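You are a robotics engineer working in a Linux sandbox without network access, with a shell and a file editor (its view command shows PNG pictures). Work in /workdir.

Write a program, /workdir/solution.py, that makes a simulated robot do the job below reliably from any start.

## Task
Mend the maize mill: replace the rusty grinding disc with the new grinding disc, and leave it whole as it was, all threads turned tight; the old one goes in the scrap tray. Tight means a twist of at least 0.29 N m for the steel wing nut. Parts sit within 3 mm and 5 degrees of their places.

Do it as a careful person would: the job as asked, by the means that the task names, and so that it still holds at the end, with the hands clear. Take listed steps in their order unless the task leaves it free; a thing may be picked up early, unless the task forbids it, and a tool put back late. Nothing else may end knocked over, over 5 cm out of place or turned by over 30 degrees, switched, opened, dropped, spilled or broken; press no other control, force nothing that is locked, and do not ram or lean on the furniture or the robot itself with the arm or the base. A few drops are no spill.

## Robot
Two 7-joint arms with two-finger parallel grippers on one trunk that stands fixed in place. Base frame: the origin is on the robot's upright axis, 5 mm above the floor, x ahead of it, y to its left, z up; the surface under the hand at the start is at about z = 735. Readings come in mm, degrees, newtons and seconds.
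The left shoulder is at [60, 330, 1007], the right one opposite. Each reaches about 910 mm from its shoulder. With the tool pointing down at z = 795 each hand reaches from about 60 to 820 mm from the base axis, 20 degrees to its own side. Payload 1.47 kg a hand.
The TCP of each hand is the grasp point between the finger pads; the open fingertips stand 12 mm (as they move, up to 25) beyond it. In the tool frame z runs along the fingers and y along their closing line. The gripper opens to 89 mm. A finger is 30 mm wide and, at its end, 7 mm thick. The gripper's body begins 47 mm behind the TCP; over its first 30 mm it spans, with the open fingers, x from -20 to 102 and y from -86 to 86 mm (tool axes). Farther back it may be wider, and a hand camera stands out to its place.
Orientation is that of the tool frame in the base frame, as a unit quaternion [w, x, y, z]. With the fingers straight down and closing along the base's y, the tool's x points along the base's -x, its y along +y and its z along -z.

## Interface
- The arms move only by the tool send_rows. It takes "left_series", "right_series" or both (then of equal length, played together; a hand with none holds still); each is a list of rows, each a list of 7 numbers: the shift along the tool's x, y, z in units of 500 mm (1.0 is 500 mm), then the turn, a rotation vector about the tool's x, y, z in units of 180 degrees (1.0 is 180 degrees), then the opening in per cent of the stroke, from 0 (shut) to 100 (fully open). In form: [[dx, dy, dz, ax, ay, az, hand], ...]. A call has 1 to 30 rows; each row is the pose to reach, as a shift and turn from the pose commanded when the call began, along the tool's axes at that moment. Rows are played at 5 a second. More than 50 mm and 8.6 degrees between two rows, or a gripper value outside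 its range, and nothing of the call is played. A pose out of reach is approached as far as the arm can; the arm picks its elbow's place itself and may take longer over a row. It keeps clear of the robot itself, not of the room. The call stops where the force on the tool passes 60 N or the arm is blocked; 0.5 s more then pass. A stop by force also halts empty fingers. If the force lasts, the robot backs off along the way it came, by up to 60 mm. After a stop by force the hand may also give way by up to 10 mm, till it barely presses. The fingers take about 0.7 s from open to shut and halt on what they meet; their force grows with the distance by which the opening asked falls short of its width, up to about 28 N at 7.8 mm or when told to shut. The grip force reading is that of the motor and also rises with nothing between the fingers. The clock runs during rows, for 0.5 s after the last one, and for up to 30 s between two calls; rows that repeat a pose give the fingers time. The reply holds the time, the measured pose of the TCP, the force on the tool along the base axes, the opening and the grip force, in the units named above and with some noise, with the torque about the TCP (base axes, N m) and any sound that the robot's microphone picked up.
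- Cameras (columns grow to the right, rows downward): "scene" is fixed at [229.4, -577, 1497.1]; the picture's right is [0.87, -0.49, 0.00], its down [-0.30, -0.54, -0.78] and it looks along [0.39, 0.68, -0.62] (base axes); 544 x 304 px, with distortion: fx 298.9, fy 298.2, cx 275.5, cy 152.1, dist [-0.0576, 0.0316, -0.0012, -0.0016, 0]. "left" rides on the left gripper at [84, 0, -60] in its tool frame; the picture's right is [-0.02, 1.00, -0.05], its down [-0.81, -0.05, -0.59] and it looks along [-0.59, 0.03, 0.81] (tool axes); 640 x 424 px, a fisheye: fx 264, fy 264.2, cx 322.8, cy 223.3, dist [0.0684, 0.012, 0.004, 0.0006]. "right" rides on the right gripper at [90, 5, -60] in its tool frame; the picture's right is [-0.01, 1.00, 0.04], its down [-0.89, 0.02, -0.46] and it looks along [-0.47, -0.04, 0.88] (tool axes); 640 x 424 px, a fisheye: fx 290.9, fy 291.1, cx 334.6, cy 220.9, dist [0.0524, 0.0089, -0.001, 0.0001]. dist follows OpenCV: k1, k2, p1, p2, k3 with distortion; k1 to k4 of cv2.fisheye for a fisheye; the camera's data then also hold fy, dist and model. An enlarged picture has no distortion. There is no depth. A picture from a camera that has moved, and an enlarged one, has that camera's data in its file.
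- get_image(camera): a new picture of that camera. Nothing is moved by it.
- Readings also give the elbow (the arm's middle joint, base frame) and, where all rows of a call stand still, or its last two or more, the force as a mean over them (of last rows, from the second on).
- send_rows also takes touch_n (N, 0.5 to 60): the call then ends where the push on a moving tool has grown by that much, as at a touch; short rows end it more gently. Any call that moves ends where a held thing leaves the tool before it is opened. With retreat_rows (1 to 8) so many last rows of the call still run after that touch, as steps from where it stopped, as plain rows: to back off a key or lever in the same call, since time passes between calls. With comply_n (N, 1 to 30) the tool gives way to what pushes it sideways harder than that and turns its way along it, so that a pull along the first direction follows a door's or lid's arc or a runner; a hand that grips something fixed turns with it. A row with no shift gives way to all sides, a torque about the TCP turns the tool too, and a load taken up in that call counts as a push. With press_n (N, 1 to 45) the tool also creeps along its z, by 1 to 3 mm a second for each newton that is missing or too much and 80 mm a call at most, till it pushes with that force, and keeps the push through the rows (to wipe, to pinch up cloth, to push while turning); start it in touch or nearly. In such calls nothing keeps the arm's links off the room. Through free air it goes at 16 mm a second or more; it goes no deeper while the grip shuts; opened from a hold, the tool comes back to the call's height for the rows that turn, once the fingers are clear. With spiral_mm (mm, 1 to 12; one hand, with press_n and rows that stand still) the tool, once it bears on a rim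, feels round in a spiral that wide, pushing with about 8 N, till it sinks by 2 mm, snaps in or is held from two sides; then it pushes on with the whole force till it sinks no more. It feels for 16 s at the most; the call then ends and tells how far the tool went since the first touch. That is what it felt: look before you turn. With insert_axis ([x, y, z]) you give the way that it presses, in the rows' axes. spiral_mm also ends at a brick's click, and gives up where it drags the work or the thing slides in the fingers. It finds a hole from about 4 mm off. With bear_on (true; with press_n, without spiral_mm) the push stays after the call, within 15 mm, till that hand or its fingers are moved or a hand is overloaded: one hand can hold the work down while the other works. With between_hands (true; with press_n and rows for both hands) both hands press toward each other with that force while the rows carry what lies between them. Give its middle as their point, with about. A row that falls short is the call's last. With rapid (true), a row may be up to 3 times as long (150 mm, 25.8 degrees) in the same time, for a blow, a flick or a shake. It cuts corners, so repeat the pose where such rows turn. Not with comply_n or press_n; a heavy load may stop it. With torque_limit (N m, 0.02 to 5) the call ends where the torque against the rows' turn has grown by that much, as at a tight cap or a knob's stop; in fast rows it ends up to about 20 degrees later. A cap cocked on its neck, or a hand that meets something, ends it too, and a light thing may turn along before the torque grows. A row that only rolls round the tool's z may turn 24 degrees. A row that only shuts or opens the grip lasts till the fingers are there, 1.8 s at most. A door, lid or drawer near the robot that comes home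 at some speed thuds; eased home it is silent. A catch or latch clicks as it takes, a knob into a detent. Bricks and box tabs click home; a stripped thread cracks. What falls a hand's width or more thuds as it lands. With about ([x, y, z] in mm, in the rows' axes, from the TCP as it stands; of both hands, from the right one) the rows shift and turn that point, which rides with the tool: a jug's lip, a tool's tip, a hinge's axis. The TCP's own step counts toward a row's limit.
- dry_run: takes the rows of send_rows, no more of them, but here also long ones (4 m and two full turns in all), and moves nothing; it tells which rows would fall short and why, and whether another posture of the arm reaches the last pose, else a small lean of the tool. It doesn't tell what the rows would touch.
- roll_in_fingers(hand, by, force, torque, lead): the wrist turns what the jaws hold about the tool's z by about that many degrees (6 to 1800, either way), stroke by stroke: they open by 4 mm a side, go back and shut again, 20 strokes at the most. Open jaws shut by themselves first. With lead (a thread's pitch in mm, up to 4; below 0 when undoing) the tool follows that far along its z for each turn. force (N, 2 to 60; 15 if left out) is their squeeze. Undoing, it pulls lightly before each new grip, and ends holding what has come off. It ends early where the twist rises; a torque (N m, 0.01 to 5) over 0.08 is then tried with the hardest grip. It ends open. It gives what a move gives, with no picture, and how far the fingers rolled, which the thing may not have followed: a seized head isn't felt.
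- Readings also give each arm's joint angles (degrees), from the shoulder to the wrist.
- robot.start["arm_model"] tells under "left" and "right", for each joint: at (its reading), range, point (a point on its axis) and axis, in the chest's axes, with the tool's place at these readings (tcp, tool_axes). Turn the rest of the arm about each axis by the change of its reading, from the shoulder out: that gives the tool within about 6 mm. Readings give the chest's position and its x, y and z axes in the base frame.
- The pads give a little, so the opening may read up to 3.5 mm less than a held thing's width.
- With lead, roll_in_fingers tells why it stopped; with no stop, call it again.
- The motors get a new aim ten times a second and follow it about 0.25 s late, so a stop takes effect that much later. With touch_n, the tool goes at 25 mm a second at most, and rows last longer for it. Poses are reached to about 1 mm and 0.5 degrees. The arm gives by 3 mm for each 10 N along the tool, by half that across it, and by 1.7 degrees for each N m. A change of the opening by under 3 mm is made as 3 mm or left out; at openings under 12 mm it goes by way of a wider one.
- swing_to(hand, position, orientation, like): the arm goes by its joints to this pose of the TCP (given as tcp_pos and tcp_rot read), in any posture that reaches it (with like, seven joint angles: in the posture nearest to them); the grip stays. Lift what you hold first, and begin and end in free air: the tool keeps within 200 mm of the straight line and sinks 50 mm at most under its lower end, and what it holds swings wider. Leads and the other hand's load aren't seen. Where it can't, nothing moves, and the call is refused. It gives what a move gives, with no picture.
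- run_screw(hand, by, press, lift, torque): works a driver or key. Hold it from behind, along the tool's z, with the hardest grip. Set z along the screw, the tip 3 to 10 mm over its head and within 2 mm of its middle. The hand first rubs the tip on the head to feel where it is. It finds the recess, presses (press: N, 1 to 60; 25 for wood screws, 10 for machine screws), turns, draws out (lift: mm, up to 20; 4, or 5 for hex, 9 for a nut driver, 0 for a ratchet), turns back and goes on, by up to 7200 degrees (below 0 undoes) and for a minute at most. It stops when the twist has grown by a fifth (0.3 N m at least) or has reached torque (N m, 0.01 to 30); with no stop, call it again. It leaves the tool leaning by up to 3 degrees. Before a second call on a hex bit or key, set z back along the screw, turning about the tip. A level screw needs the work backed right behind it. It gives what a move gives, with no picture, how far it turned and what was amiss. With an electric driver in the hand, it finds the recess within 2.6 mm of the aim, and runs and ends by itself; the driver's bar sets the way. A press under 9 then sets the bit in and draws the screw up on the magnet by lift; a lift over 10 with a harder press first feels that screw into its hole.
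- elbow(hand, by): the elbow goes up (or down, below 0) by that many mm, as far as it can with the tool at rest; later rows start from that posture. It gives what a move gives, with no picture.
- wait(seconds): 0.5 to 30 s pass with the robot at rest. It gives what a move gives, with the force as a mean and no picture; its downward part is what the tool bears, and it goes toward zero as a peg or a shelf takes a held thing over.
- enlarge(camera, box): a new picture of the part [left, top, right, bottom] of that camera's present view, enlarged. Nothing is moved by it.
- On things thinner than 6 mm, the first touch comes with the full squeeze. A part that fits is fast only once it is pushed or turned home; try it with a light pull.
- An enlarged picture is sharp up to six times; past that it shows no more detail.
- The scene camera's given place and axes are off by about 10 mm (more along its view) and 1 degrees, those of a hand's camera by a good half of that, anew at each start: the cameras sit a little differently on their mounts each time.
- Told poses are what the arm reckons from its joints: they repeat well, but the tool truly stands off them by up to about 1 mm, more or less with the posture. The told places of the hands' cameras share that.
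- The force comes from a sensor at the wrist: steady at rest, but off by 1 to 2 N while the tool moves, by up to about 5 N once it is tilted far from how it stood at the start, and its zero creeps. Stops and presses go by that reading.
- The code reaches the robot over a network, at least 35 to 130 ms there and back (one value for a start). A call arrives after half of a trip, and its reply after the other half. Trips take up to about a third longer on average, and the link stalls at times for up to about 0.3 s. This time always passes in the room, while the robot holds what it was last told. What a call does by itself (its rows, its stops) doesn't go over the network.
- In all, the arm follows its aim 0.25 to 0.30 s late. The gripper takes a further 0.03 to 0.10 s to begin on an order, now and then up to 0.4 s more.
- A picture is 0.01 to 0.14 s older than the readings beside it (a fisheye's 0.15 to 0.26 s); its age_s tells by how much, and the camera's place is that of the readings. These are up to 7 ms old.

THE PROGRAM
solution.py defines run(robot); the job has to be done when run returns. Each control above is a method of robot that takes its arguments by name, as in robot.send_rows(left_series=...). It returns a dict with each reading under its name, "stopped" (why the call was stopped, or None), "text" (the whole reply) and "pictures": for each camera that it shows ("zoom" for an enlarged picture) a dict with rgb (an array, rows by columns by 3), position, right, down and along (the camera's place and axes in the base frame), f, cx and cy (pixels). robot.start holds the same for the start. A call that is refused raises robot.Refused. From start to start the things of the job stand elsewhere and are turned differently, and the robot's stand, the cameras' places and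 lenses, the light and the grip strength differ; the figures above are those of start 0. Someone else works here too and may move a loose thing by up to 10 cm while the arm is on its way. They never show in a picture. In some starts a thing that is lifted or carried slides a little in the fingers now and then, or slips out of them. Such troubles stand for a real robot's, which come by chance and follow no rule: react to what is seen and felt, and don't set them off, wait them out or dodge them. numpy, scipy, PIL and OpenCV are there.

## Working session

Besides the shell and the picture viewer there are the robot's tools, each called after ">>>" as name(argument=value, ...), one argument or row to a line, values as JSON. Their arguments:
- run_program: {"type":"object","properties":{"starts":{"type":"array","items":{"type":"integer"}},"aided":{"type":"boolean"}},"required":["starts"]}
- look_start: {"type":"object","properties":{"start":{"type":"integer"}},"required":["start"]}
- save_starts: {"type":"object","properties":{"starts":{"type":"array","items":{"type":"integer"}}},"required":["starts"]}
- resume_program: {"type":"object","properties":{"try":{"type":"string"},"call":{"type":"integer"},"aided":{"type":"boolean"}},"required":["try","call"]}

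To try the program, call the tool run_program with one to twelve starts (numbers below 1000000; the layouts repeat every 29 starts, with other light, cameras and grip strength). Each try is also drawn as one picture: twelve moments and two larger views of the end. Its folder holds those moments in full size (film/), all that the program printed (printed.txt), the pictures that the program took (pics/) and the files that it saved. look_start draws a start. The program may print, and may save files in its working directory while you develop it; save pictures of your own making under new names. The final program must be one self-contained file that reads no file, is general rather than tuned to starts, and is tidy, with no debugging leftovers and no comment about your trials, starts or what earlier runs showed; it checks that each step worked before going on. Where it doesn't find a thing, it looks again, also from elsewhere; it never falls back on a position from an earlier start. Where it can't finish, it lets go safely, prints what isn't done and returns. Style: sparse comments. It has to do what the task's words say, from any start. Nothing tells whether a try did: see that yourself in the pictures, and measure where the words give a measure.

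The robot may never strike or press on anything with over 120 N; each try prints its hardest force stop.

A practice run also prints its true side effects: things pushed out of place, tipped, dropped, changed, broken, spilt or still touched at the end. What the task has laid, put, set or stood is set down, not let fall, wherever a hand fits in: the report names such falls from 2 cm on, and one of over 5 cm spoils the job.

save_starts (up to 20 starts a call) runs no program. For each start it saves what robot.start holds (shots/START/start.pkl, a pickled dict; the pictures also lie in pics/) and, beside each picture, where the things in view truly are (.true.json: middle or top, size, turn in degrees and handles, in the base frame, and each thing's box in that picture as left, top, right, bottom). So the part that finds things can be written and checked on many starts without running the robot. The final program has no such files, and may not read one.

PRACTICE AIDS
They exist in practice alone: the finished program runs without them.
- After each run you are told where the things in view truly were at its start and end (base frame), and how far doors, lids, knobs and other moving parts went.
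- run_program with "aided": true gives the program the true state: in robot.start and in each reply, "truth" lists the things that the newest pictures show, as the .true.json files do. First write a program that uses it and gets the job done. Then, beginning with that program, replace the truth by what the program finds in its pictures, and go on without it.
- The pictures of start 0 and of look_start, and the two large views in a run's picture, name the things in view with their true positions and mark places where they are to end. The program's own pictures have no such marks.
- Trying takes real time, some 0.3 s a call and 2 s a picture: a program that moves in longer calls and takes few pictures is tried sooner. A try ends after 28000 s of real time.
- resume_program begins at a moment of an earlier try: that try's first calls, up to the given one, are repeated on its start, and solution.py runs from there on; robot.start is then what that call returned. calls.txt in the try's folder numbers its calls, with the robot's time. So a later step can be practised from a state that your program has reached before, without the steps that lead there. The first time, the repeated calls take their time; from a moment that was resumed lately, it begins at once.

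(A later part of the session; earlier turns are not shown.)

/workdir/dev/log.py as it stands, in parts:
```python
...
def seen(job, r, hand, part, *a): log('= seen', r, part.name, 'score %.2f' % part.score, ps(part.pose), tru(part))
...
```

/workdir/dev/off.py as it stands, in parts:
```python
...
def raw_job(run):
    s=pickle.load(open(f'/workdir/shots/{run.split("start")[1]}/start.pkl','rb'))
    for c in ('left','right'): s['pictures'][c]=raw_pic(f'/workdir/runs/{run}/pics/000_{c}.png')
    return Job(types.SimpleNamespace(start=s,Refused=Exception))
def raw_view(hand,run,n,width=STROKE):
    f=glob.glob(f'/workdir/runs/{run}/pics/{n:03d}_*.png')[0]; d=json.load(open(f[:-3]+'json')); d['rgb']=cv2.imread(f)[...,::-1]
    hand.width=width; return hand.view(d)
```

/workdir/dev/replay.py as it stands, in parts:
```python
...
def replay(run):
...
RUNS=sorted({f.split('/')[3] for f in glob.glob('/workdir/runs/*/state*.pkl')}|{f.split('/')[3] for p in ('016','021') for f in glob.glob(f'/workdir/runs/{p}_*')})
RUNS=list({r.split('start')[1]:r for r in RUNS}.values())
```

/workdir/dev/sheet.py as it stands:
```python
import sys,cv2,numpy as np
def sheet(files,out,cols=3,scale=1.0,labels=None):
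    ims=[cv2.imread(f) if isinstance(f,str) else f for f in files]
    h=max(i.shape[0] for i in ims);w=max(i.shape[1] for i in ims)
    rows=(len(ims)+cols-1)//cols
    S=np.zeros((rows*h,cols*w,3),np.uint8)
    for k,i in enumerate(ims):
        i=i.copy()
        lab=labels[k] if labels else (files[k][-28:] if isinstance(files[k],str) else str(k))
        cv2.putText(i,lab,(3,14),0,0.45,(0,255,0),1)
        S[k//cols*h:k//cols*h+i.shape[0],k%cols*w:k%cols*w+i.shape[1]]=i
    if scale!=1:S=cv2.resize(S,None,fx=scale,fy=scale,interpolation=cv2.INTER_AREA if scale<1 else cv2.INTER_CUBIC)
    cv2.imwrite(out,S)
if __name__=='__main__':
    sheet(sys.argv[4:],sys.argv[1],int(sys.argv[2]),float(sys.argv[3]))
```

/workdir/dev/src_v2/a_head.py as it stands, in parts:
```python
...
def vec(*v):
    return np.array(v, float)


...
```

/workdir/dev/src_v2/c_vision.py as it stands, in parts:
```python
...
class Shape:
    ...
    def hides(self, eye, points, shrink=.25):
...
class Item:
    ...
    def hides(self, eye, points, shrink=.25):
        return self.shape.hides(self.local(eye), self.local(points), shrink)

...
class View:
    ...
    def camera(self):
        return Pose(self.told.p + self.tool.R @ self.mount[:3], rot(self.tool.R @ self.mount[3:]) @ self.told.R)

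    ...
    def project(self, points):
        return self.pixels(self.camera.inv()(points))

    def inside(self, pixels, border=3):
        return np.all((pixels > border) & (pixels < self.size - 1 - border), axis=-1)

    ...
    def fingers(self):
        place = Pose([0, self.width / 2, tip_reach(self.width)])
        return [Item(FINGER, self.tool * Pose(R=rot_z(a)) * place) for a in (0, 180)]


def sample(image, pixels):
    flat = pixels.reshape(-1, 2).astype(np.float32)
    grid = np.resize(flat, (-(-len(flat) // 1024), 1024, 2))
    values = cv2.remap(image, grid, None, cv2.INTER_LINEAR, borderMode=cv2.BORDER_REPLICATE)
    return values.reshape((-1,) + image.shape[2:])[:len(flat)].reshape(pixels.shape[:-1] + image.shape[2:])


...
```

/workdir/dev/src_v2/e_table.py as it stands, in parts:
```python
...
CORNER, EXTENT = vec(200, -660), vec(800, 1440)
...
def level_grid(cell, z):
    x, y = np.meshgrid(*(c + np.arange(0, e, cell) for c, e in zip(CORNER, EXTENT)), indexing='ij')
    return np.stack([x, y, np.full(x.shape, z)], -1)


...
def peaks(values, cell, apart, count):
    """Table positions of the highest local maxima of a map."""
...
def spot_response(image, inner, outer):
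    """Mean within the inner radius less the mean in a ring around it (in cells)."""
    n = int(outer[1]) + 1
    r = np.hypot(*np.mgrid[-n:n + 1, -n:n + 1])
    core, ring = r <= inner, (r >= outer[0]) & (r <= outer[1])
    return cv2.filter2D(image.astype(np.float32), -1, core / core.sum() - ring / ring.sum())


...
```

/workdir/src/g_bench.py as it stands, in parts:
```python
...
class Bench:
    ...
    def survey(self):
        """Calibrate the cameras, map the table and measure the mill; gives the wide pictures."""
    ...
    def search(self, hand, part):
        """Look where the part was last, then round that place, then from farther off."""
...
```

```bash
cd /workdir; cat src/h_nuts.py src/i_job.py
```

```text
# ---------------------------------------------------------------- turning wing nuts

class Stroke:
    """A turn of a nut on its stud. It is held by the wing tips while it runs free, by the flats where it is tight."""

    def __init__(self, hand, nut, start, sweep, flats=False):
        self.hand, self.nut, self.sweep = hand, nut, sweep
        self.axis = Pose(nut.pose.p)
        self.width, tips = nut.scale * (vec(3.7, 14.4) if flats else vec(*nut.kind.grip[:2]))
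        for self.lean in range(0, 20, 2):
            lean = rot_z(-sweep / 2) @ hand.outward(self.axis.p) * self.lean
            R = tool_rotation(hand.middle_yaw(self.axis.p) + start, lean)
            pads = tips + 5 + self.lean * (.12 if flats else .25)
            self.grip = Pose(pads * UP - R[:, 2] * (tip_reach(self.width) - 5), R)
            if hand.slack(self.at(0).at_height(nut.guide_top + 35)) > 8:
                break

    @classmethod
    def running(cls, hand, nut, way, window):
        """The next stroke within the half turn of the wrist around this window."""
        at = wrap(way * (nut.pose.yaw + 90 - hand.middle_yaw(nut.pose.p) - window) + 15, 180) - 15
        stroke = cls(hand, nut, window + way * at, way * (90 - at))
        return cls(hand, nut, window + way * at, -way * at) if stroke.lean and at < -15 else stroke

    @classmethod
    def strong(cls, hand, nut, sweep, relief):
        starts = wrap(nut.pose.yaw - hand.middle_yaw(nut.pose.p) + vec(0, 180))
        strokes = [cls(hand, nut, a, sweep, True) for a in starts if max(abs(a), abs(a + sweep)) < 160]
        return min(strokes, key=lambda s: sum(hand.effort(s.at(a), 56, relief, -99) for a in (0, sweep / 2, sweep)))

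    def at(self, angle):
        return self.axis * upright(PITCH * angle / 360 * UP, angle) * self.grip

    def swing_back(self):
        """Open and go round the nut to where this stroke begins."""
        hand, start = self.hand, self.at(0)
        level = [] if self.lean else [Pose(start.p, tool_rotation(split_rotation(hand.aim.R)[0]))]
        upright_now = hand.aim.tilt > 178
        return hand.move(self.nut.width + 14, *level, start, turn=22.5 if level and upright_now else 8, hold=1)

    def shut(self):
        """Grip the nut; fingertips that catch the end of the stud are eased up off it."""
        hand = self.hand
        hand.jaws(0)
        for _ in range(3):
            if self.width + 1.5 < hand.width < 10:
                self.grip = self.grip.raised(1)
                hand.move(self.at(0), hold=1)
        return abs(hand.width - self.width) < 2.5

    def turn(self, speed, **options):
        """False if the turn was stopped or the grip gave way."""
        hand, nut = self.hand, self.nut
        speed = min(speed, 8) if self.lean else speed
        angles = np.linspace(0, self.sweep, int(np.ceil(abs(self.sweep) / speed - 1e-6)) + 1)[1:]
        done = hand.play([self.at(a) for a in [*angles, self.sweep]], **options)
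        angle = self.sweep if done else self.angle()
        nut.pose = upright(self.axis.p + PITCH * angle / 360 * UP, nut.pose.yaw + angle)
        return done and abs(hand.width - self.width) < 2.5

    def angle(self):
        return self.sweep / 2 + wrap(heading((self.hand.pose.R @ self.grip.R.T)[:, 0]) - self.sweep / 2)

    def twist(self):
        """Torque on the tool about the stud."""
        hand = self.hand
        return hand.moment[2] + np.cross(hand.pose.p - self.axis.p, hand.force)[2] / 1000


# ---------------------------------------------------------------- the job

class Job(Bench):
    TIGHT = .45

    def find_everything(self):
        views = self.survey()
        mill = self.mill
        self.nuts = [Part(name + ' wing nut', WING_NUT, mill, (x, 0, NUT_SEAT))
                     for name, x in (('near', -STUD_X), ('far', STUD_X))]
        self.bridge = Part('bridge', CROSS_BAR, mill, BRIDGE_SEAT * UP)
        self.cup = Part('brass cup', THRUST_CUP, mill, CUP_SEAT * UP)
        self.old, self.new = (Part(name + ' disc', GRINDING_DISC, mill, DISC_SEAT * UP) for name in ('rusty', 'new'))
        self.parts = [*self.nuts, self.bridge, self.cup, self.old, self.new]
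        self.new.place = 'lost'
        for reach, side, turn in ((620, 120, 50), (480, 300, -50), (640, 380, 110)):
            self.tray = find_tray(views, self.table, range(132, 170, 6))
            table_map = TableMap(views, self.table)
            if self.tray and self.find_new_disc(table_map):
                return self.map_clutter(table_map)
            self.travel(self.left, self.rest_pose(self.left))
            for hand in (self.right, self.left):
                views += self.overview(hand, (reach, side * hand.sign, turn))
                self.travel(hand, self.rest_pose(hand))
        raise Trouble(f'the {"new disc" if self.tray else "scrap tray"} was not found')

    def find_new_disc(self, table_map):
        guesses = [self.new.guess(upright([*p, self.table], 0), (10, 10)) for p in table_map.spots(4, 42, (52, 60), 8)]
        ranked = sorted((fit([g], table_map.views, (10, 6, 3)) for g in guesses), key=lambda g: -g.score)
        return any(self.identify(self.left, self.new, g.pose.p) for g in ranked[:2] if g.score > .2)

    # ---- picking up and setting down

    def choose_grip(self, hand, part, goals):
        """Yaw, pitch, opening and way out of the handiest grip that also lets the part be put at one of the goals."""
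        relief, loose = self.relief(part), part.place == 'table'
        pitches, best, least = sorted(range(-49, 50, 7), key=abs), None, np.inf
        for pitch, yaw, spare in product(pitches, part.grip_yaws(), (18, 7) if loose else (18,)):
            grip, opening, away = part.grip(yaw, pitch), part.width + spare, 38 * UP
            effort = hand.effort(grip, opening, relief) - 4 * spare
            if effort < least and loose:
                outline, ways = grip(hand_outline(round(opening))), (away, -90 * grip.R[:, 2])
                hits = [relief.hits(outline, way) for way in ways]
                effort, away = effort + 500 * min(hits), ways[int(np.argmin(hits))]
            if effort < least:
                effort += min(hand.effort(goal * part.pose.inv() * grip, part.width + 18, relief) for goal in goals)
            if effort < least:
                best, least = (yaw, pitch, opening, away), effort
        if best is None:
            raise Trouble(f'the {part.name} is out of reach')
        return best

    def choose_goal(self, hand, *choices):
        """The handiest pose for the held part, from the first of these lists that has one."""
        relief = self.relief()
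        for goals in choices:
            efforts = [hand.effort(goal * hand.in_hand.inv(), hand.width + 14, relief, 3) for goal in goals]
            if min(efforts) < np.inf:
                return goals[int(np.argmin(efforts))]
        raise Trouble(f'the {hand.held.name} cannot be put in place as it is held')

    def take(self, hand, part, goals):
        for _ in range(3):
            expected, (yaw, pitch, opening, away) = part.pose, self.choose_grip(hand, part, goals)
            self.travel(hand, part.grip(yaw, pitch).shifted(away), opening)
            if not self.observe(hand, part):
                part.place = 'lost'
                raise Trouble(f'the {part.name} is not where it was')
            if np.linalg.norm(part.pose.p - expected.p) < 8 and abs(wrap(part.pose.yaw - expected.yaw)) < 10:
                break
        grip = part.grip(yaw, pitch)
        hand.settle(grip.shifted(away), .8)
        if not hand.move(grip, step=5, hold=1, touch_n=5) and hand.pose.p[2] > grip.p[2] + 2:
            hand.move(grip.shifted(away))
            raise Trouble(f'the fingers met something on their way to the {part.name}')
        if abs(hand.jaws(0) - part.width) > 2.5:
            hand.move(opening, grip.shifted(away), step=15)
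            raise Trouble(f'the fingers missed the {part.name}')
        self.lift(hand, part, away)

    def lift(self, hand, part, away=None):
        """Draw the gripped part clear of its place, pulling harder if it sits tight."""
        start = hand.pose
        if part.place == 'mill':
            away = (part.guide_top + 10 - part.pose.p[2]) * UP
        clear = hand.aim.at_height(start.p[2]).shifted(away)
        for pull in (0,) if part.kind is WING_NUT else (0, 12, 24):
            hand.move(clear.raised(pull), step=6, hold=1)
            if hand.pose.p[2] > clear.p[2] - 4 or hand.width < part.width - 3:
                hand.held, hand.held_width, hand.in_hand, part.place = part, part.width, start.inv() * part.pose, 'hand'
                return hand.inspect(self.standing())
        hand.move(start, hand.width + 14, start.raised(38), step=10)
        raise Trouble(f'the {part.name} did not come free')

    def release(self, hand, pose, place):
        part, hand.held = hand.held, None
        part.pose, part.place = pose, place
        hand.move(hand.width + 14, hand.aim.raised(38), step=15, hold=1)
        if not self.observe(hand, part):
            part.place = 'lost'
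            raise Trouble(f'the {part.name} is not seen where it was put')

    def set_down(self, hand, floor, *choices):
        part, goal = hand.held, self.choose_goal(hand, *choices)
        self.travel(hand, goal.raised(40) * hand.in_hand.inv())
        hand.inspect(self.standing())
        hand.settle(goal.raised(38) * hand.in_hand.inv(), 1.5)

        def finger_gap():
            return hand.pose(hand_outline(round(hand.width)))[:, 2].min() - floor

        def gap():
            return min(finger_gap(), part.guess(hand.pose * hand.in_hand).corners()[:, 2].min() - floor)

        if hand.move(hand.aim.raised(6 - gap()), step=5, touch_n=4):
            hand.move(hand.aim.raised(.5 - finger_gap()), step=2, touch_n=4)
        hand.check_hold()
        if gap() > 4 and part.score > POOR_FIT:
            paint(self.clutter, part.guess(goal).corners(), gap() * (floor == self.table))
            hand.move(hand.aim.raised(25), step=10)
            raise Trouble(f'the {part.name} did not come to rest where it should')
        self.release(hand, part.settled(hand.pose * hand.in_hand, floor), 'table')

    def parking(self, part, R=np.eye(3)):
        """For each of the best free spots, the poses in which the part may be put there."""
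        spots = self.free_spots(part.radius, [self.left, self.right] if part is self.old else None, 12)
        return [[part.laid(rot_z(yaw) @ R, spot + 5 * UP) for yaw in range(0, 360, 30)] for spot in spots]

    def park(self, hand):
        """Set the held part down: upright if that can be done, else on another face, else as it hangs."""
        part = hand.held
        hanging = Pose(R=DOWN) * hand.in_hand
        ways = np.eye(3), part.settled(hanging, self.table).R, hanging.R
        self.set_down(hand, self.table, *(goals for R in ways for goals in self.parking(part, R)))

    def stand_up(self, hand, part):
        """Lay a fallen part where there is room, take it there from aslant and set it down a quarter turn on."""
        if not part.kind.fallen_grip:
            raise Trouble(f'the {part.name} lies upside down')
        relief = self.relief(part)

        def effort(place):
            return sum(hand.effort(grip_pose(place.p, self.table + 2, part.width, place.yaw + 180, pitch),
                                   part.width + 18, relief) for pitch in (-28, 0, 50))

        place = min((upright(spot, hand.bearing(spot) + a) for spot in self.free_spots(part.radius, count=20)
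                     for a in (-120, -90, 90, 120)), key=effort)
        level = rot_z(-part.pose.yaw) @ part.pose.R
        across = place.R @ rot_z(-90 if level[1, 2] > 0 else 90) @ level
        for R, height in ((across, 5), (rot(place.R @ (0, -78, 0)) @ across, 9)):
            goals = [part.laid(R, place.p + height * UP)]
            self.take(hand, part, goals)
            self.set_down(hand, self.table, goals)

    def make_ready(self, hand, part):
        """See to it that the hand is empty and the part is found and upright."""
        if hand.held:
            self.park(hand)
        if part.place == 'lost':
            self.search(hand, part)
        for _ in range(3):
            if part.fallen:
                self.stand_up(hand, part)

    # ---- taking apart

    def remove(self, part):
        hand = self.left
        self.make_ready(hand, part)
        if part.place == 'mill' and part.kind is WING_NUT:
            self.unscrew(hand, part)
        elif part.pose.p[2] > self.table + 2.5:
            self.take(hand, part, self.parking(part)[0])
        if hand.held:
            self.park(hand)

    def in_tray(self, part):
        room = self.tray.scale * TRAY_SIZE / 2 - part.radius + 4
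        return part.place == 'table' and np.abs(self.tray.pose.inv()(part.pose.p)[:2]).max() < room

    def scrap(self, part):
        hand = self.right
        self.travel(self.left, self.rest_pose(self.left))

        def goals():
            return [self.tray.pose * upright(TRAY_FLOOR * UP, a) for a in range(0, 360, 15)]

        self.make_ready(hand, part)
        if not self.in_tray(part):
            self.take(hand, part, goals())
            self.look_for_tray(hand)
            self.set_down(hand, self.table + TRAY_FLOOR, goals())
        self.look_for_tray(hand)
        if not self.in_tray(part):
            raise Trouble(f'the {part.name} is not in the scrap tray')
        self.travel(hand, self.rest_pose(hand))

    # ---- putting together

    def aim_over_seat(self, hand, goal):
        """Line the held part up above its seat, seeing it and the mill in the same pictures."""
        part = hand.held
        above = goal.at_height(part.guide_top + 6)
        hand.inspect(self.standing())
        hand.settle(above * hand.in_hand.inv(), 1)
        views = [hand.inspect(self.standing()), hand.look()]
        layers = [(p.shape, self.mill.local(p.seat.p)[2]) for p in self.parts
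                  if p.place == 'mill' and p not in self.nuts]
        mill = fit([Item(stack_shape(*layers), self.mill.pose, self.mill.scale, (1.5, 1.5, .7, 0, 0, .5))],
                   views, (3, 2, 1.2), [part])
        hand.settle(mill.pose * self.mill.pose.inv() * above * hand.in_hand.inv(), .3)

    def insert(self, hand, depth):
        """Lower the held part over its pin or studs till its foot is at this height."""
        part = hand.held
        goal = self.choose_goal(hand, part.seats())
        self.travel(hand, goal.at_height(part.guide_top + 20) * hand.in_hand.inv())

        def missing():
            hand.check_hold()
            return (hand.pose * hand.in_hand).p[2] - depth

        for push in (10, 20, 35):
            self.aim_over_seat(hand, goal)
            for _ in range(3):
                hand.move(hand.aim.raised(-missing() - 4), step=3, touch_n=5)
                if missing() < 1.5:
                    return
                hand.move(hold=3, press_n=push, spiral_mm=3, insert_axis=[float(v) for v in -hand.aim.R[2]])
            hand.move(hand.aim.raised(part.guide_top + 15 - depth - missing()), step=6, hold=1)
        raise Trouble(f'the {part.name} did not go onto its seat')

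    def seated(self, part):
        return part.place == 'mill' and np.linalg.norm(part.pose.p - part.seat.p) < 2.5

    def install(self, part):
        hand = self.left
        self.make_ready(hand, part)
        if not self.seated(part):
            self.take(hand, part, part.seats())
            self.insert(hand, part.seat.p[2])
            self.release(hand, part.seat, 'mill')
        if not self.seated(part):
            raise Trouble(f'the {part.name} does not sit right')

    # ---- the wing nuts

    def reach_nut(self, hand, nut, plan):
        """See how the nut stands, plan a stroke for it and lower the open fingers around it."""
        turn = np.clip(hand.wrist_turn(hand.aim), -60, 60)
        self.travel(hand, hand.over(nut.pose.p + 70 * UP, turn), nut.width + 14)
        if not self.observe(hand, nut):
            nut.place = 'lost'
            raise Trouble(f'the {nut.name} is not seen on its stud')
        stroke = plan()
        self.travel(hand, stroke.at(0).raised(35))
        hand.settle(stroke.at(0).raised(18), .6)
        if not hand.move(stroke.at(0), step=5, hold=1, touch_n=5):
            hand.move(hand.aim.raised(30), step=15)
            raise Trouble(f'the fingers met something on their way to the {nut.name}')
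        return stroke

    def leave_nut(self, hand, nut):
        hand.move(nut.width + 14, hand.aim.raised(30), step=15)

    def run_nut(self, hand, nut, way):
        """Strokes on the wing tips for as long as the nut runs free; yields after each."""
        relief = self.relief(nut)
        window = min((0, -60, 60), key=lambda middle: abs(middle) / 3 + sum(
            relief.crowding(hand.body(hand.over(nut.pose.p + 30 * UP, middle + a), 56)) for a in range(-90, 91, 30)))
        stroke = self.reach_nut(hand, nut, lambda: Stroke.running(hand, nut, way, window))
        while stroke.shut() and stroke.turn(22.5, torque_limit=.14):
            yield
            stroke = Stroke.running(hand, nut, way, window)
            if not -2.5 < nut.pose.p[2] - nut.seat.p[2] < THREAD_LENGTH + 4 or not stroke.swing_back():
                break
        self.leave_nut(hand, nut)

    def unscrew(self, hand, nut):
        stroke = self.reach_nut(hand, nut, lambda: Stroke.strong(hand, nut, 60, self.relief(nut)))
        if stroke.shut():
            stroke.turn(5)
        self.leave_nut(hand, nut)
        for _ in self.run_nut(hand, nut, 1):
            if nut.pose.p[2] > nut.seat.p[2] + .75 * THREAD_LENGTH:
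                rest, height = hand.aim, hand.pose.p[2]
                hand.move(rest.at_height(height + 5), hold=3)
                if hand.pose.p[2] > height + 3:
                    nut.pose = nut.pose.raised(hand.pose.p[2] - height)
                    return self.lift(hand, nut)
                hand.move(rest)
        raise Trouble(f'the {nut.name} did not come off')

    def screw_on(self, nut):
        hand = self.left
        self.make_ready(hand, nut)
        thread_top = nut.seat.p[2] + THREAD_LENGTH * nut.scale
        if nut.place != 'mill' or nut.pose.p[2] > thread_top + 2.5:
            self.take(hand, nut, nut.seats())
            self.insert(hand, thread_top)
            held = hand.pose * hand.in_hand
            self.release(hand, upright(held.p, held.yaw), 'mill')
        for _ in self.run_nut(hand, nut, -1):
            pass
        self.tighten(nut)

    def tighten(self, nut):
        hand = self.left
        for _ in range(4):
            stroke = self.reach_nut(hand, nut, lambda: Stroke.strong(hand, nut, -70, self.relief(nut)))
            if nut.pose.p[2] > nut.seat.p[2] + 1.8:
                break
            hand.move(hold=3)
            zero, twist = stroke.twist(), 0
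            if stroke.shut() and not stroke.turn(3, torque_limit=.22):
                for angle in np.arange(stroke.angle(), stroke.sweep - 10, -1.5):
                    hand.move(stroke.at(angle), hold=2)
                    twist = stroke.twist() - zero
                    if twist > self.TIGHT:
                        break
            self.leave_nut(hand, nut)
            if twist > self.TIGHT:
                return print(f'The {nut.name} is tight at {twist:.2f} N m.')
        self.leave_nut(hand, nut)
        raise Trouble(f'the {nut.name} did not get tight')

    # ---- the whole

    def attempt(self, step, *args):
        for tries_left in reversed(range(6)):
            try:
                return step(*args)
            except Trouble as trouble:
                if not tries_left:
                    raise
                print(f'Trying again: {trouble}.')

    def steps(self):
        return [*((f'take off the {p.name}', self.remove, p) for p in (*self.nuts, self.bridge, self.cup, self.old)),
                (f'put the {self.old.name} in the scrap tray', self.scrap, self.old),
                *((f'put on the {p.name}', self.install, p) for p in (self.new, self.cup, self.bridge)),
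                *((f'screw on the {p.name}', self.screw_on, p) for p in self.nuts),
                (f'go over the {self.nuts[0].name} again', self.tighten, self.nuts[0])]

    def withdraw(self, hand):
        if hand.held:
            self.park(hand)
        if not hand.opening:
            hand.jaws(hand.width + 14)
        if self.clutter is None:
            hand.swing(self.rest_pose(hand))
        else:
            self.travel(hand, self.rest_pose(hand))

    def mend(self):
        """Do the job; gives what is left undone."""
        undone = ['replace the disc']
        try:
            self.attempt(self.find_everything)
            steps = self.steps()
            undone = [name for name, _, _ in steps]
            for name, step, part in steps:
                self.attempt(step, part)
                undone.remove(name)
        except Exception as trouble:
            print(f'Giving up: {trouble}.')
        return undone


def run(robot):
    job = Job(robot)
    undone = job.mend()
    for hand in (job.left, job.right):
        try:
            job.attempt(job.withdraw, hand)
        except (Trouble, robot.Refused):
            undone.append(f'take the {hand.side} hand away')
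    print(f'Not done: {"; ".join(undone)}.' if undone else 'The mill is mended.')
```

```bash
cd /workdir/dev; cat off.py replay.py t21.py t22.py build.sh ed.py; ls ../runs | tr '\n' ' '; ls ../shots | tr '\n' ' '
```

```text
import sys,glob,pickle,types
sys.path.insert(0,'/workdir/dev')
from lib import *
ns=src(*'abcdefghi'); globals().update(ns)
def job_from(run,state=-1,pic=None):
    fs=sorted(glob.glob(f'/workdir/runs/{run}/state*.pkl')); s0=pickle.load(open(fs[0],'rb')); s=pickle.load(open(fs[state],'rb'))
    j=Job(types.SimpleNamespace(start=s0['start'],Refused=Exception))
    j.table,j.clutter=s['table'],s['clutter']; j.mill=mill=Item(MILL,Pose(*s['mill'][:2]),s['mill'][2]); j.base=Item(BASE,mill.pose,mill.scale); j.tray=Item(TRAY,Pose(*s['tray'][:2]),s['tray'][2])
    j.nuts=[Part(n+' wing nut',WING_NUT,mill,(x,0,NUT_SEAT)) for n,x in (('near',-STUD_X),('far',STUD_X))]
    j.bridge=Part('bridge',CROSS_BAR,mill,BRIDGE_SEAT*UP); j.cup=Part('brass cup',THRUST_CUP,mill,CUP_SEAT*UP)
    j.old,j.new=(Part(n+' disc',GRINDING_DISC,mill,DISC_SEAT*UP) for n in('rusty','new'))
    j.parts=[*j.nuts,j.bridge,j.cup,j.old,j.new]
    for p,(a,R,pl) in zip(j.parts,s['parts']): p.pose,p.place=Pose(a,R),pl
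    j.left.mount[:],j.right.mount[:]=s['mounts']
    if pic is not None:
        d=load(sorted(glob.glob(f'/workdir/runs/{run}/v*.pkl'))[pic])
        for p,it in zip(j.parts,d['items'][1:]): p.pose=Pose(it[1],it[2])
    return j
def view_of(run,k):
    d=load(f'/workdir/runs/{run}/v{k:03d}.pkl'); v=View(d,Pose(d['tool_p'],d['tool_R']),d['width'],d['mount']); v.d=d; return v
import json
def raw_pic(f):
    d=json.load(open(f[:-3]+'json')); d['rgb']=cv2.imread(f)[...,::-1]; return d
def raw_job(run):
    s=pickle.load(open(f'/workdir/shots/{run.split("start")[1]}/start.pkl','rb'))
    for c in ('left','right'): s['pictures'][c]=raw_pic(f'/workdir/runs/{run}/pics/000_{c}.png')
    return Job(types.SimpleNamespace(start=s,Refused=Exception))
def raw_view(hand,run,n,width=STROKE):
    f=glob.glob(f'/workdir/runs/{run}/pics/{n:03d}_*.png')[0]; d=json.load(open(f[:-3]+'json')); d['rgb']=cv2.imread(f)[...,::-1]
    hand.width=width; return hand.view(d)
from off import *
import os,time,re
from multiprocessing import Pool
def recorded(run):
    if os.path.exists(f'/workdir/runs/{run}/log.txt'):
        s=pickle.load(open(sorted(glob.glob(f'/workdir/runs/{run}/state*.pkl'))[0],'rb'))['start']
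        j=Job(types.SimpleNamespace(start=s,Refused=Exception)); P=[load(f) for f in sorted(glob.glob(f'/workdir/runs/{run}/v*.pkl'))[:21]]
        truth=[t for p in P[:19] for t in p['truth'] or []]
    else:
        j=raw_job(run); P=[raw_pic(f) for f in sorted(glob.glob(f'/workdir/runs/{run}/pics/*.png'))[3:24]]
        for k,p in enumerate(P): p['width']={1:10,2:45,6:10,7:45}.get(k,STROKE)
        truth=[t for f in glob.glob(f'/workdir/shots/{run.split("start")[1]}/pics/*.true.json') for t in json.load(open(f))['things']]
    return j,P,{t['name']:t for t in truth}
def replay(run):
    j,P,T=recorded(run); it=iter(P)
    def nxt(h):
        p=next(it); h.width=p['width']; return h.view(p)
    for h in (j.left,j.right):
        h.swing=h.move=lambda *a,**k: True
        h.look=h.zoom=lambda *a,h=h: nxt(h)
    j.travel=lambda *a: None
    def feel(h): j.table=T['new grinding disc']['foot_top_z'][0]+.5
    j.feel_table=feel
    return j,T
RUNS=sorted({f.split('/')[3] for f in glob.glob('/workdir/runs/*/state*.pkl')}|{f.split('/')[3] for p in ('016','021') for f in glob.glob(f'/workdir/runs/{p}_*')})
RUNS=list({r.split('start')[1]:r for r in RUNS}.values())
from replay import *
def go(run):
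    try: j,T=replay(run)
    except Exception as e: return run+' skip '+repr(e)
    c=vec(*T['mill bridge']['centre'][:2]); out=[run]; fm=j.find_mill; M=[]; t0=time.time()
    def find(V):
        s=TableMap(V,j.table).spots(105,42,(62,72),14); d=[np.hypot(*(p-c)) for p in s]
        m=fm(V); M.append(m); out.append('spot #%d %2.0f'%(np.argmin(d),min(d))); out.append('coarse %.2f err %4.1f'%(m.score,np.hypot(*(m.pose.p[:2]-c))) if m else 'none'); return m
    j.find_mill=find
    try:
        V=j.survey(); out.append('fine %.2f err %.1f'%(j.mill.score or M[-1].score,np.hypot(*(j.mill.pose.p[:2]-c))))
        t=find_tray(V,j.table,range(132,170,6)); out.append('tray %.2f err %.0f size %.0f'%(t.score,np.hypot(*(t.pose.p-T['scrap']['top'])[:2]),t.scale*150) if t else 'NO TRAY')
    except (Trouble,StopIteration) as e: out.append(repr(e))
    return ' '.join(out)+' %.0fs'%(time.time()-t0)
if __name__=='__main__':
    cv2.setNumThreads(1)
    for s in Pool(2).imap(go,[r for r in RUNS if len(sys.argv)<2 or re.search(sys.argv[1],r)]): print(s,flush=True)
from replay import *
def wide(run):
    j,P,T=recorded(run); V=[j.right.first,j.left.first]
    for k,p in enumerate(P[:19]):
        h=j.right if k<5 else j.left; h.width=p['width']
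        if p.get('model')=='fisheye': V.append(h.view(p))
    j.table=T['new grinding disc']['foot_top_z'][0]
    return j,V,T
if __name__=='__main__':
    j,V,T=wide(sys.argv[1]); M=TableMap(V,j.table); ims=[]
    for v,m in zip(V,M.masks):
        im=v.rgb[...,::-1].copy(); im[(m>0)&(np.indices(m.shape).sum(0)%5==0)]=(255,0,0); ims.append(im)
    H=M.heights(); ims.append(cv2.resize(cv2.applyColorMap(np.clip(H*.8,0,255).astype(np.uint8),cv2.COLORMAP_JET)[::-1,::-1],None,fx=1.75,fy=1.75,interpolation=0))
    sheet(ims,'s.jpg',3,.85)
#!/bin/bash
cd /workdir; cat src/[a-z]_*.py > solution.py
for f in "$@"; do cat dev/$f.py >> solution.py; done
python -m pyflakes solution.py 2>/dev/null || python -m py_compile solution.py; wc -l solution.py
def sub(f,a,b):
    import glob
    f=glob.glob(f'/workdir/src/{f}_*.py')[0] if len(f)==1 else f
    s=open(f).read(); assert s.count(a)==1,(f,a,s.count(a)); open(f,'w').write(s.replace(a,b))
def between(f,a,b,new):
    import glob
    f=glob.glob(f'/workdir/src/{f}_*.py')[0] if len(f)==1 else f
    s=open(f).read(); assert s.count(a)==1,(f,a,s.count(a)); i=s.index(a); j=s.index(b,i) if b else len(s); open(f,'w').write(s[:i]+new+s[j:])
003_start0 004_start24 005_start24 006_start24 007_start0 007_start1 007_start11 007_start13 007_start16 007_start2 007_start20 007_start22 007_start28 007_start3 007_start39 007_start8 008_start1 008_start24 009_start16 009_start24 009_start39 009_start4 009_start7 009_start8 010_start105 010_start106 010_start109 010_start39 010_start4 010_start8 011_start105 011_start109 012_start105 012_start109 012_start112 013_start109 013_start112 014_start112 014_start115 014_start118 015_start116 015_start117 015_start119 015_start121 015_start122 015_start125 015_start127 015_start128 015_start129 015_start130 015_start131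 015_start133 016_start205 016_start208 016_start212 016_start217 016_start222 016_start223 016_start224 016_start226 016_start228 016_start229 016_start230 016_start231 017_start20 017_start23 017_start26 018_start20 018_start23 018_start26 019_start20 019_start23 019_start26 019_start9 020_start14 020_start20 020_start23 020_start26 020_start3 020_start9 021_start300 021_start301 021_start302 021_start303 021_start304 021_start305 021_start306 021_start307 021_start308 021_start309 021_start310 021_start311 0 1 10 11 12 13 14 15 16 17 18 19 2 20 205 208 21 212 217 22 222 223 224 226 228 229 23 230 231 24 25 26 27 28 29 3 30 300 301 302 303 304 305 306 307 308 309 31 310 311 32 33 34 35 36 37 38 39 4 5 6 7 8 9 
```

```bash
cd /workdir/dev; cat lib.py | head -70; OMP_NUM_THREADS=1 python t22.py 021_start305
```

```text
import sys,glob,pickle,cv2,numpy as np
sys.path.insert(0,'/workdir/dev')
from sheet import sheet
np.set_printoptions(suppress=True, precision=2, linewidth=200)
def load(f):
    d=pickle.load(open(f,'rb')); d['rgb']=cv2.imdecode(d['rgb'],1); d['name']=f.split('/')[-1][:-4]; return d
def loadall(run,pat='*'):
    return [load(f) for f in sorted(glob.glob(f'/workdir/runs/{run}*/v???_{pat}.pkl'))]
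def show(ds,cols=3,scale=1,out='/workdir/dev/s.jpg'):
    sheet([d['rgb'][...,::-1] for d in ds],out,cols,scale,[d['name'] for d in ds])
def src(*names):
    ns={}
    for n in names:
        f=glob.glob(f'/workdir/src/{n}_*.py')[0]; exec(compile(open(f).read(),f,'exec'),ns)
    return ns
def overlay(view,items,around=(),zoom=1,fing=True,crop=None):
    im=cv2.resize(view.rgb[...,::-1],None,fx=zoom,fy=zoom,interpolation=cv2.INTER_CUBIC); F=view.fingers()
    cols=[(0,255,0),(255,0,255),(0,0,255),(255,255,0),(255,0,0),(0,255,255)]
    for k,it in enumerate(list(items)+(F if fing else [])):
        p,_=it.visible_edges(view.camera.p,[*items,*around,*F])
        for u in (view.project(p)+.5)*zoom-.5:
            if np.abs(u).max()<5000: cv2.circle(im,(int(u[0]*16),int(u[1]*16)),10,cols[k%6],-1,cv2.LINE_AA,4)
    if crop is not None:
        u=(view.project(np.array(crop[0],float))+.5)*zoom; im=cv2.getRectSubPix(im,(crop[1],crop[1]),(float(round(u[0]))+.5,float(round(u[1]))+.5))
    return im
```

View /workdir/dev/s.jpg

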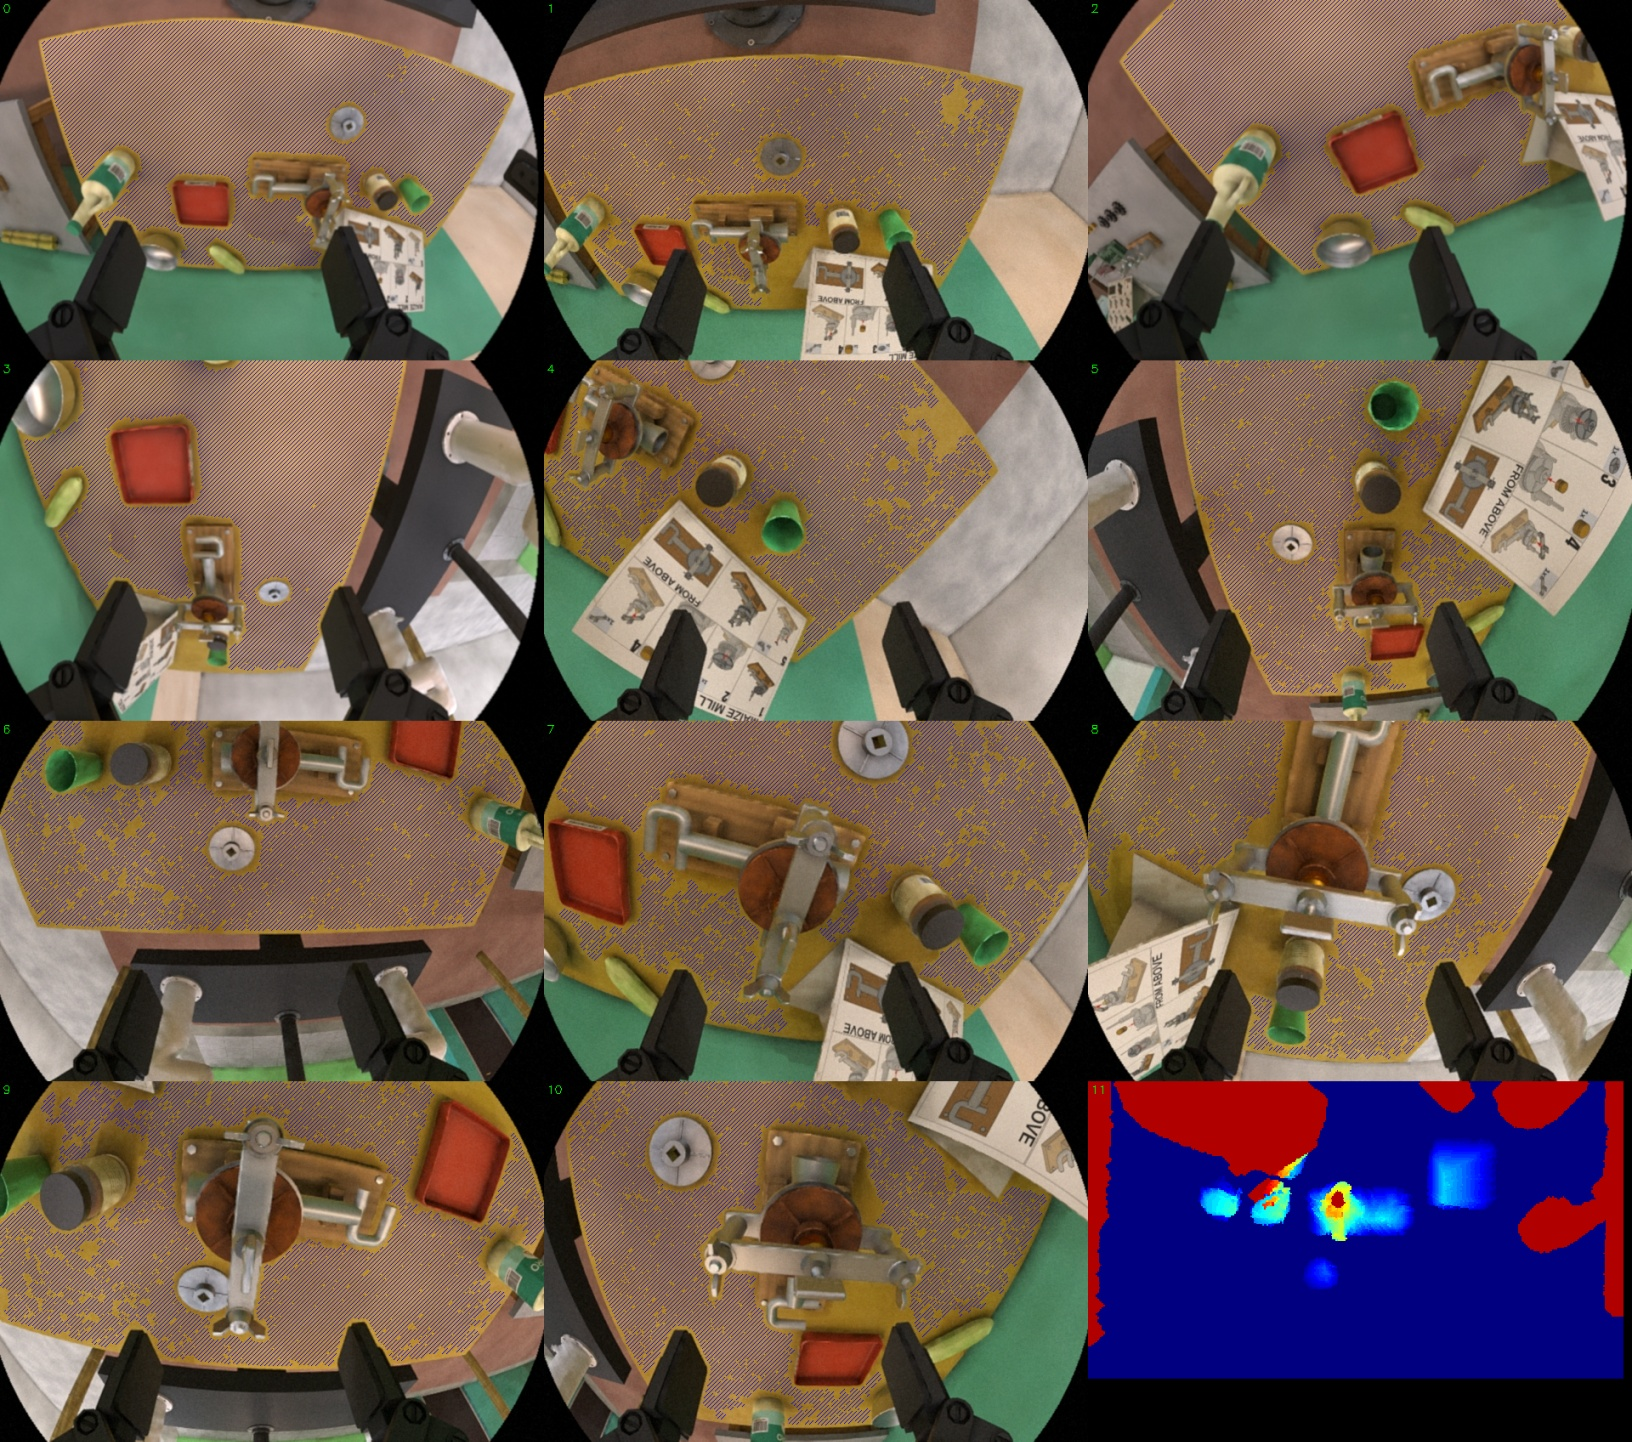

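```bash
cd /workdir/dev; cat > t23.py <<'E'
from replay import *
class Done(Exception): pass
def redmap(views,grid):
    out=[]
    for v in views:
        im=np.log(cv2.GaussianBlur(v.rgb.astype(np.float32),(0,0),.8)+12); px=v.project(grid); seen=v.inside(px)
        for f in v.fingers(): seen[seen]=~f.hides(v.camera.p,grid[seen],-3)
        r=sample(im[...,0]-im[...,1],px); r=r-np.median(r[seen]); out.append(np.where(seen,r,np.nan))
    return np.array(out)
def go(run):
    try: j,T=replay(run)
    except Exception as e: return run+' skip '+repr(e)
    c=vec(*T['mill bridge']['centre'][:2]); out=[run]
    def find(V):
        pickle.dump(([(v.rgb,v.told.p,v.told.R,v.focal,v.centre,v.lens,v.tool.p,v.tool.R,v.width,v.mount) for v in V],T),open(f'/tmp/sv_{run}.pkl','wb'))
        R=redmap(V,level_grid(3,j.table+117)); n=np.isfinite(R).sum(0); m=np.nansum(R,0)/np.maximum(n,4)
        resp=spot_response(m,42/3,(52/3,62/3)); s=peaks(resp,3,60,6); d=[np.hypot(*(p-c)) for p in s]
        out.append('red #%d %2.0f'%(np.argmin(d),min(d))+' '+str([round(float(resp[tuple(((p-CORNER)/3).round().astype(int))]),2) for p in s[:4]])); raise Done
    j.find_mill=find
    try: j.survey()
    except (Done,StopIteration): pass
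    return ' '.join(out)
if __name__=='__main__':
    cv2.setNumThreads(1)
    for s in Pool(2).imap(go,[r for r in RUNS if len(sys.argv)<2 or re.search(sys.argv[1],r)]): print(s,flush=True)
E
OMP_NUM_THREADS=1 OPENBLAS_NUM_THREADS=1 python t23.py
```

```text
009_start16 red #0  6 [0.2, 0.12, 0.12, 0.11]
009_start24 red #0  1 [0.25, 0.16, 0.15, 0.15]
010_start39 red #0  5 [0.31, 0.14, 0.14, 0.14]
010_start4 red #0  1 [0.25, 0.16, 0.12, 0.12]
009_start7 red #0  3 [0.19, 0.15, 0.14, 0.11]
010_start8 red #0  1 [0.28, 0.16, 0.11, 0.11]
012_start105 skip TypeError("'NoneType' object is not subscriptable")
010_start106 red #0  4 [0.19, 0.15, 0.1, 0.1]
013_start109 skip TypeError("'NoneType' object is not subscriptable")
014_start112 red #0  2 [0.23, 0.12, 0.12, 0.11]
014_start115 red #1  6 [0.28, 0.19, 0.12, 0.11]
014_start118 red #0  2 [0.18, 0.18, 0.13, 0.11]
015_start116 red #0  1 [0.3, 0.19, 0.15, 0.12]
015_start117 red #0  1 [0.22, 0.15, 0.13, 0.13]
015_start119 red #0  1 [0.21, 0.2, 0.18, 0.14]
015_start121 red #0  3 [0.22, 0.14, 0.12, 0.12]
015_start122 red #0  3 [0.25, 0.17, 0.12, 0.1]
015_start125 red #0  3 [0.27, 0.15, 0.14, 0.11]
015_start127 red #0  3 [0.2, 0.13, 0.13, 0.11]
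015_start128 red #0  1 [0.26, 0.15, 0.1, 0.09]
015_start129 red #0  1 [0.28, 0.19, 0.17, 0.17]
015_start130 red #0  8 [0.14, 0.13, 0.1, 0.1]
015_start131 red #0  5 [0.23, 0.17, 0.15, 0.13]
015_start133 red #0  1 [0.21, 0.11, 0.1, 0.1]
016_start205 red #0  4 [0.21, 0.15, 0.12, 0.1]
016_start208 red #0  4 [0.21, 0.11, 0.11, 0.09]
016_start212 red #0  1 [0.25, 0.18, 0.15, 0.13]
016_start217 red #0  9 [0.17, 0.14, 0.14, 0.13]
016_start222 red #0  4 [0.26, 0.15, 0.15, 0.14]
016_start223 red #0  3 [0.25, 0.14, 0.12, 0.11]
016_start224 red #0  3 [0.31, 0.17, 0.11, 0.1]
016_start226 red #0  1 [0.23, 0.15, 0.14, 0.11]
016_start228 red #0  2 [0.25, 0.15, 0.11, 0.1]
016_start229 red #0  6 [0.22, 0.14, 0.12, 0.11]
016_start230 red #0  2 [0.25, 0.11, 0.09, 0.09]
016_start231 red #0  6 [0.2, 0.14, 0.12, 0.1]
020_start20 red #0  2 [0.21, 0.13, 0.12, 0.12]
020_start23 red #0  1 [0.23, 0.14, 0.13, 0.12]
020_start26 red #0  4 [0.22, 0.18, 0.14, 0.14]
020_start9 red #1  1 [0.28, 0.21, 0.13, 0.11]
020_start14 red #1  8 [0.16, 0.12, 0.11, 0.11]
020_start3 red #0  2 [0.18, 0.14, 0.12, 0.11]
021_start300 red #0  5 [0.29, 0.14, 0.13, 0.1]
021_start301 red #0  3 [0.24, 0.13, 0.13, 0.12]
021_start302 red #0  1 [0.27, 0.19, 0.14, 0.13]
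021_start303 red #0  2 [0.2, 0.16, 0.15, 0.15]
021_start304 red #0 12 [0.15, 0.13, 0.13, 0.13]
021_start305 red #0  4 [0.23, 0.18, 0.17, 0.15]
021_start306 red #0  9 [0.15, 0.1, 0.1, 0.09]
021_start307 red #0  4 [0.22, 0.13, 0.13, 0.12]
021_start308 red #0  3 [0.24, 0.14, 0.11, 0.1]
021_start309 red #0  4 [0.24, 0.14, 0.13, 0.11]
021_start310 red #0  3 [0.21, 0.13, 0.11, 0.1]
021_start311 red #0  3 [0.31, 0.15, 0.11, 0.11]
```

```bash
cd /workdir/dev; cat > t24.py <<'E'
from off import *
ims=[]
for run,ns in (('021_start303',(373,376,380)),('021_start310',(429,432,436))):
    j=raw_job(run)
    for n in ns:
        v=raw_view(j.right,run,n,47); ims.append(v.rgb[...,::-1])
    for n in ns:
        v=raw_view(j.right,run,n,47); im=np.log(cv2.GaussianBlur(v.rgb.astype(np.float32),(0,0),.8)+12); r=im[...,0]-im[...,1]
        ims.append(cv2.applyColorMap(np.clip((r-np.median(r[50:300,150:500]))*255,0,255).astype(np.uint8),cv2.COLORMAP_JET))
sheet(ims,'s.jpg',3,.7)
E
python t24.py
```

```text
(no output)
```

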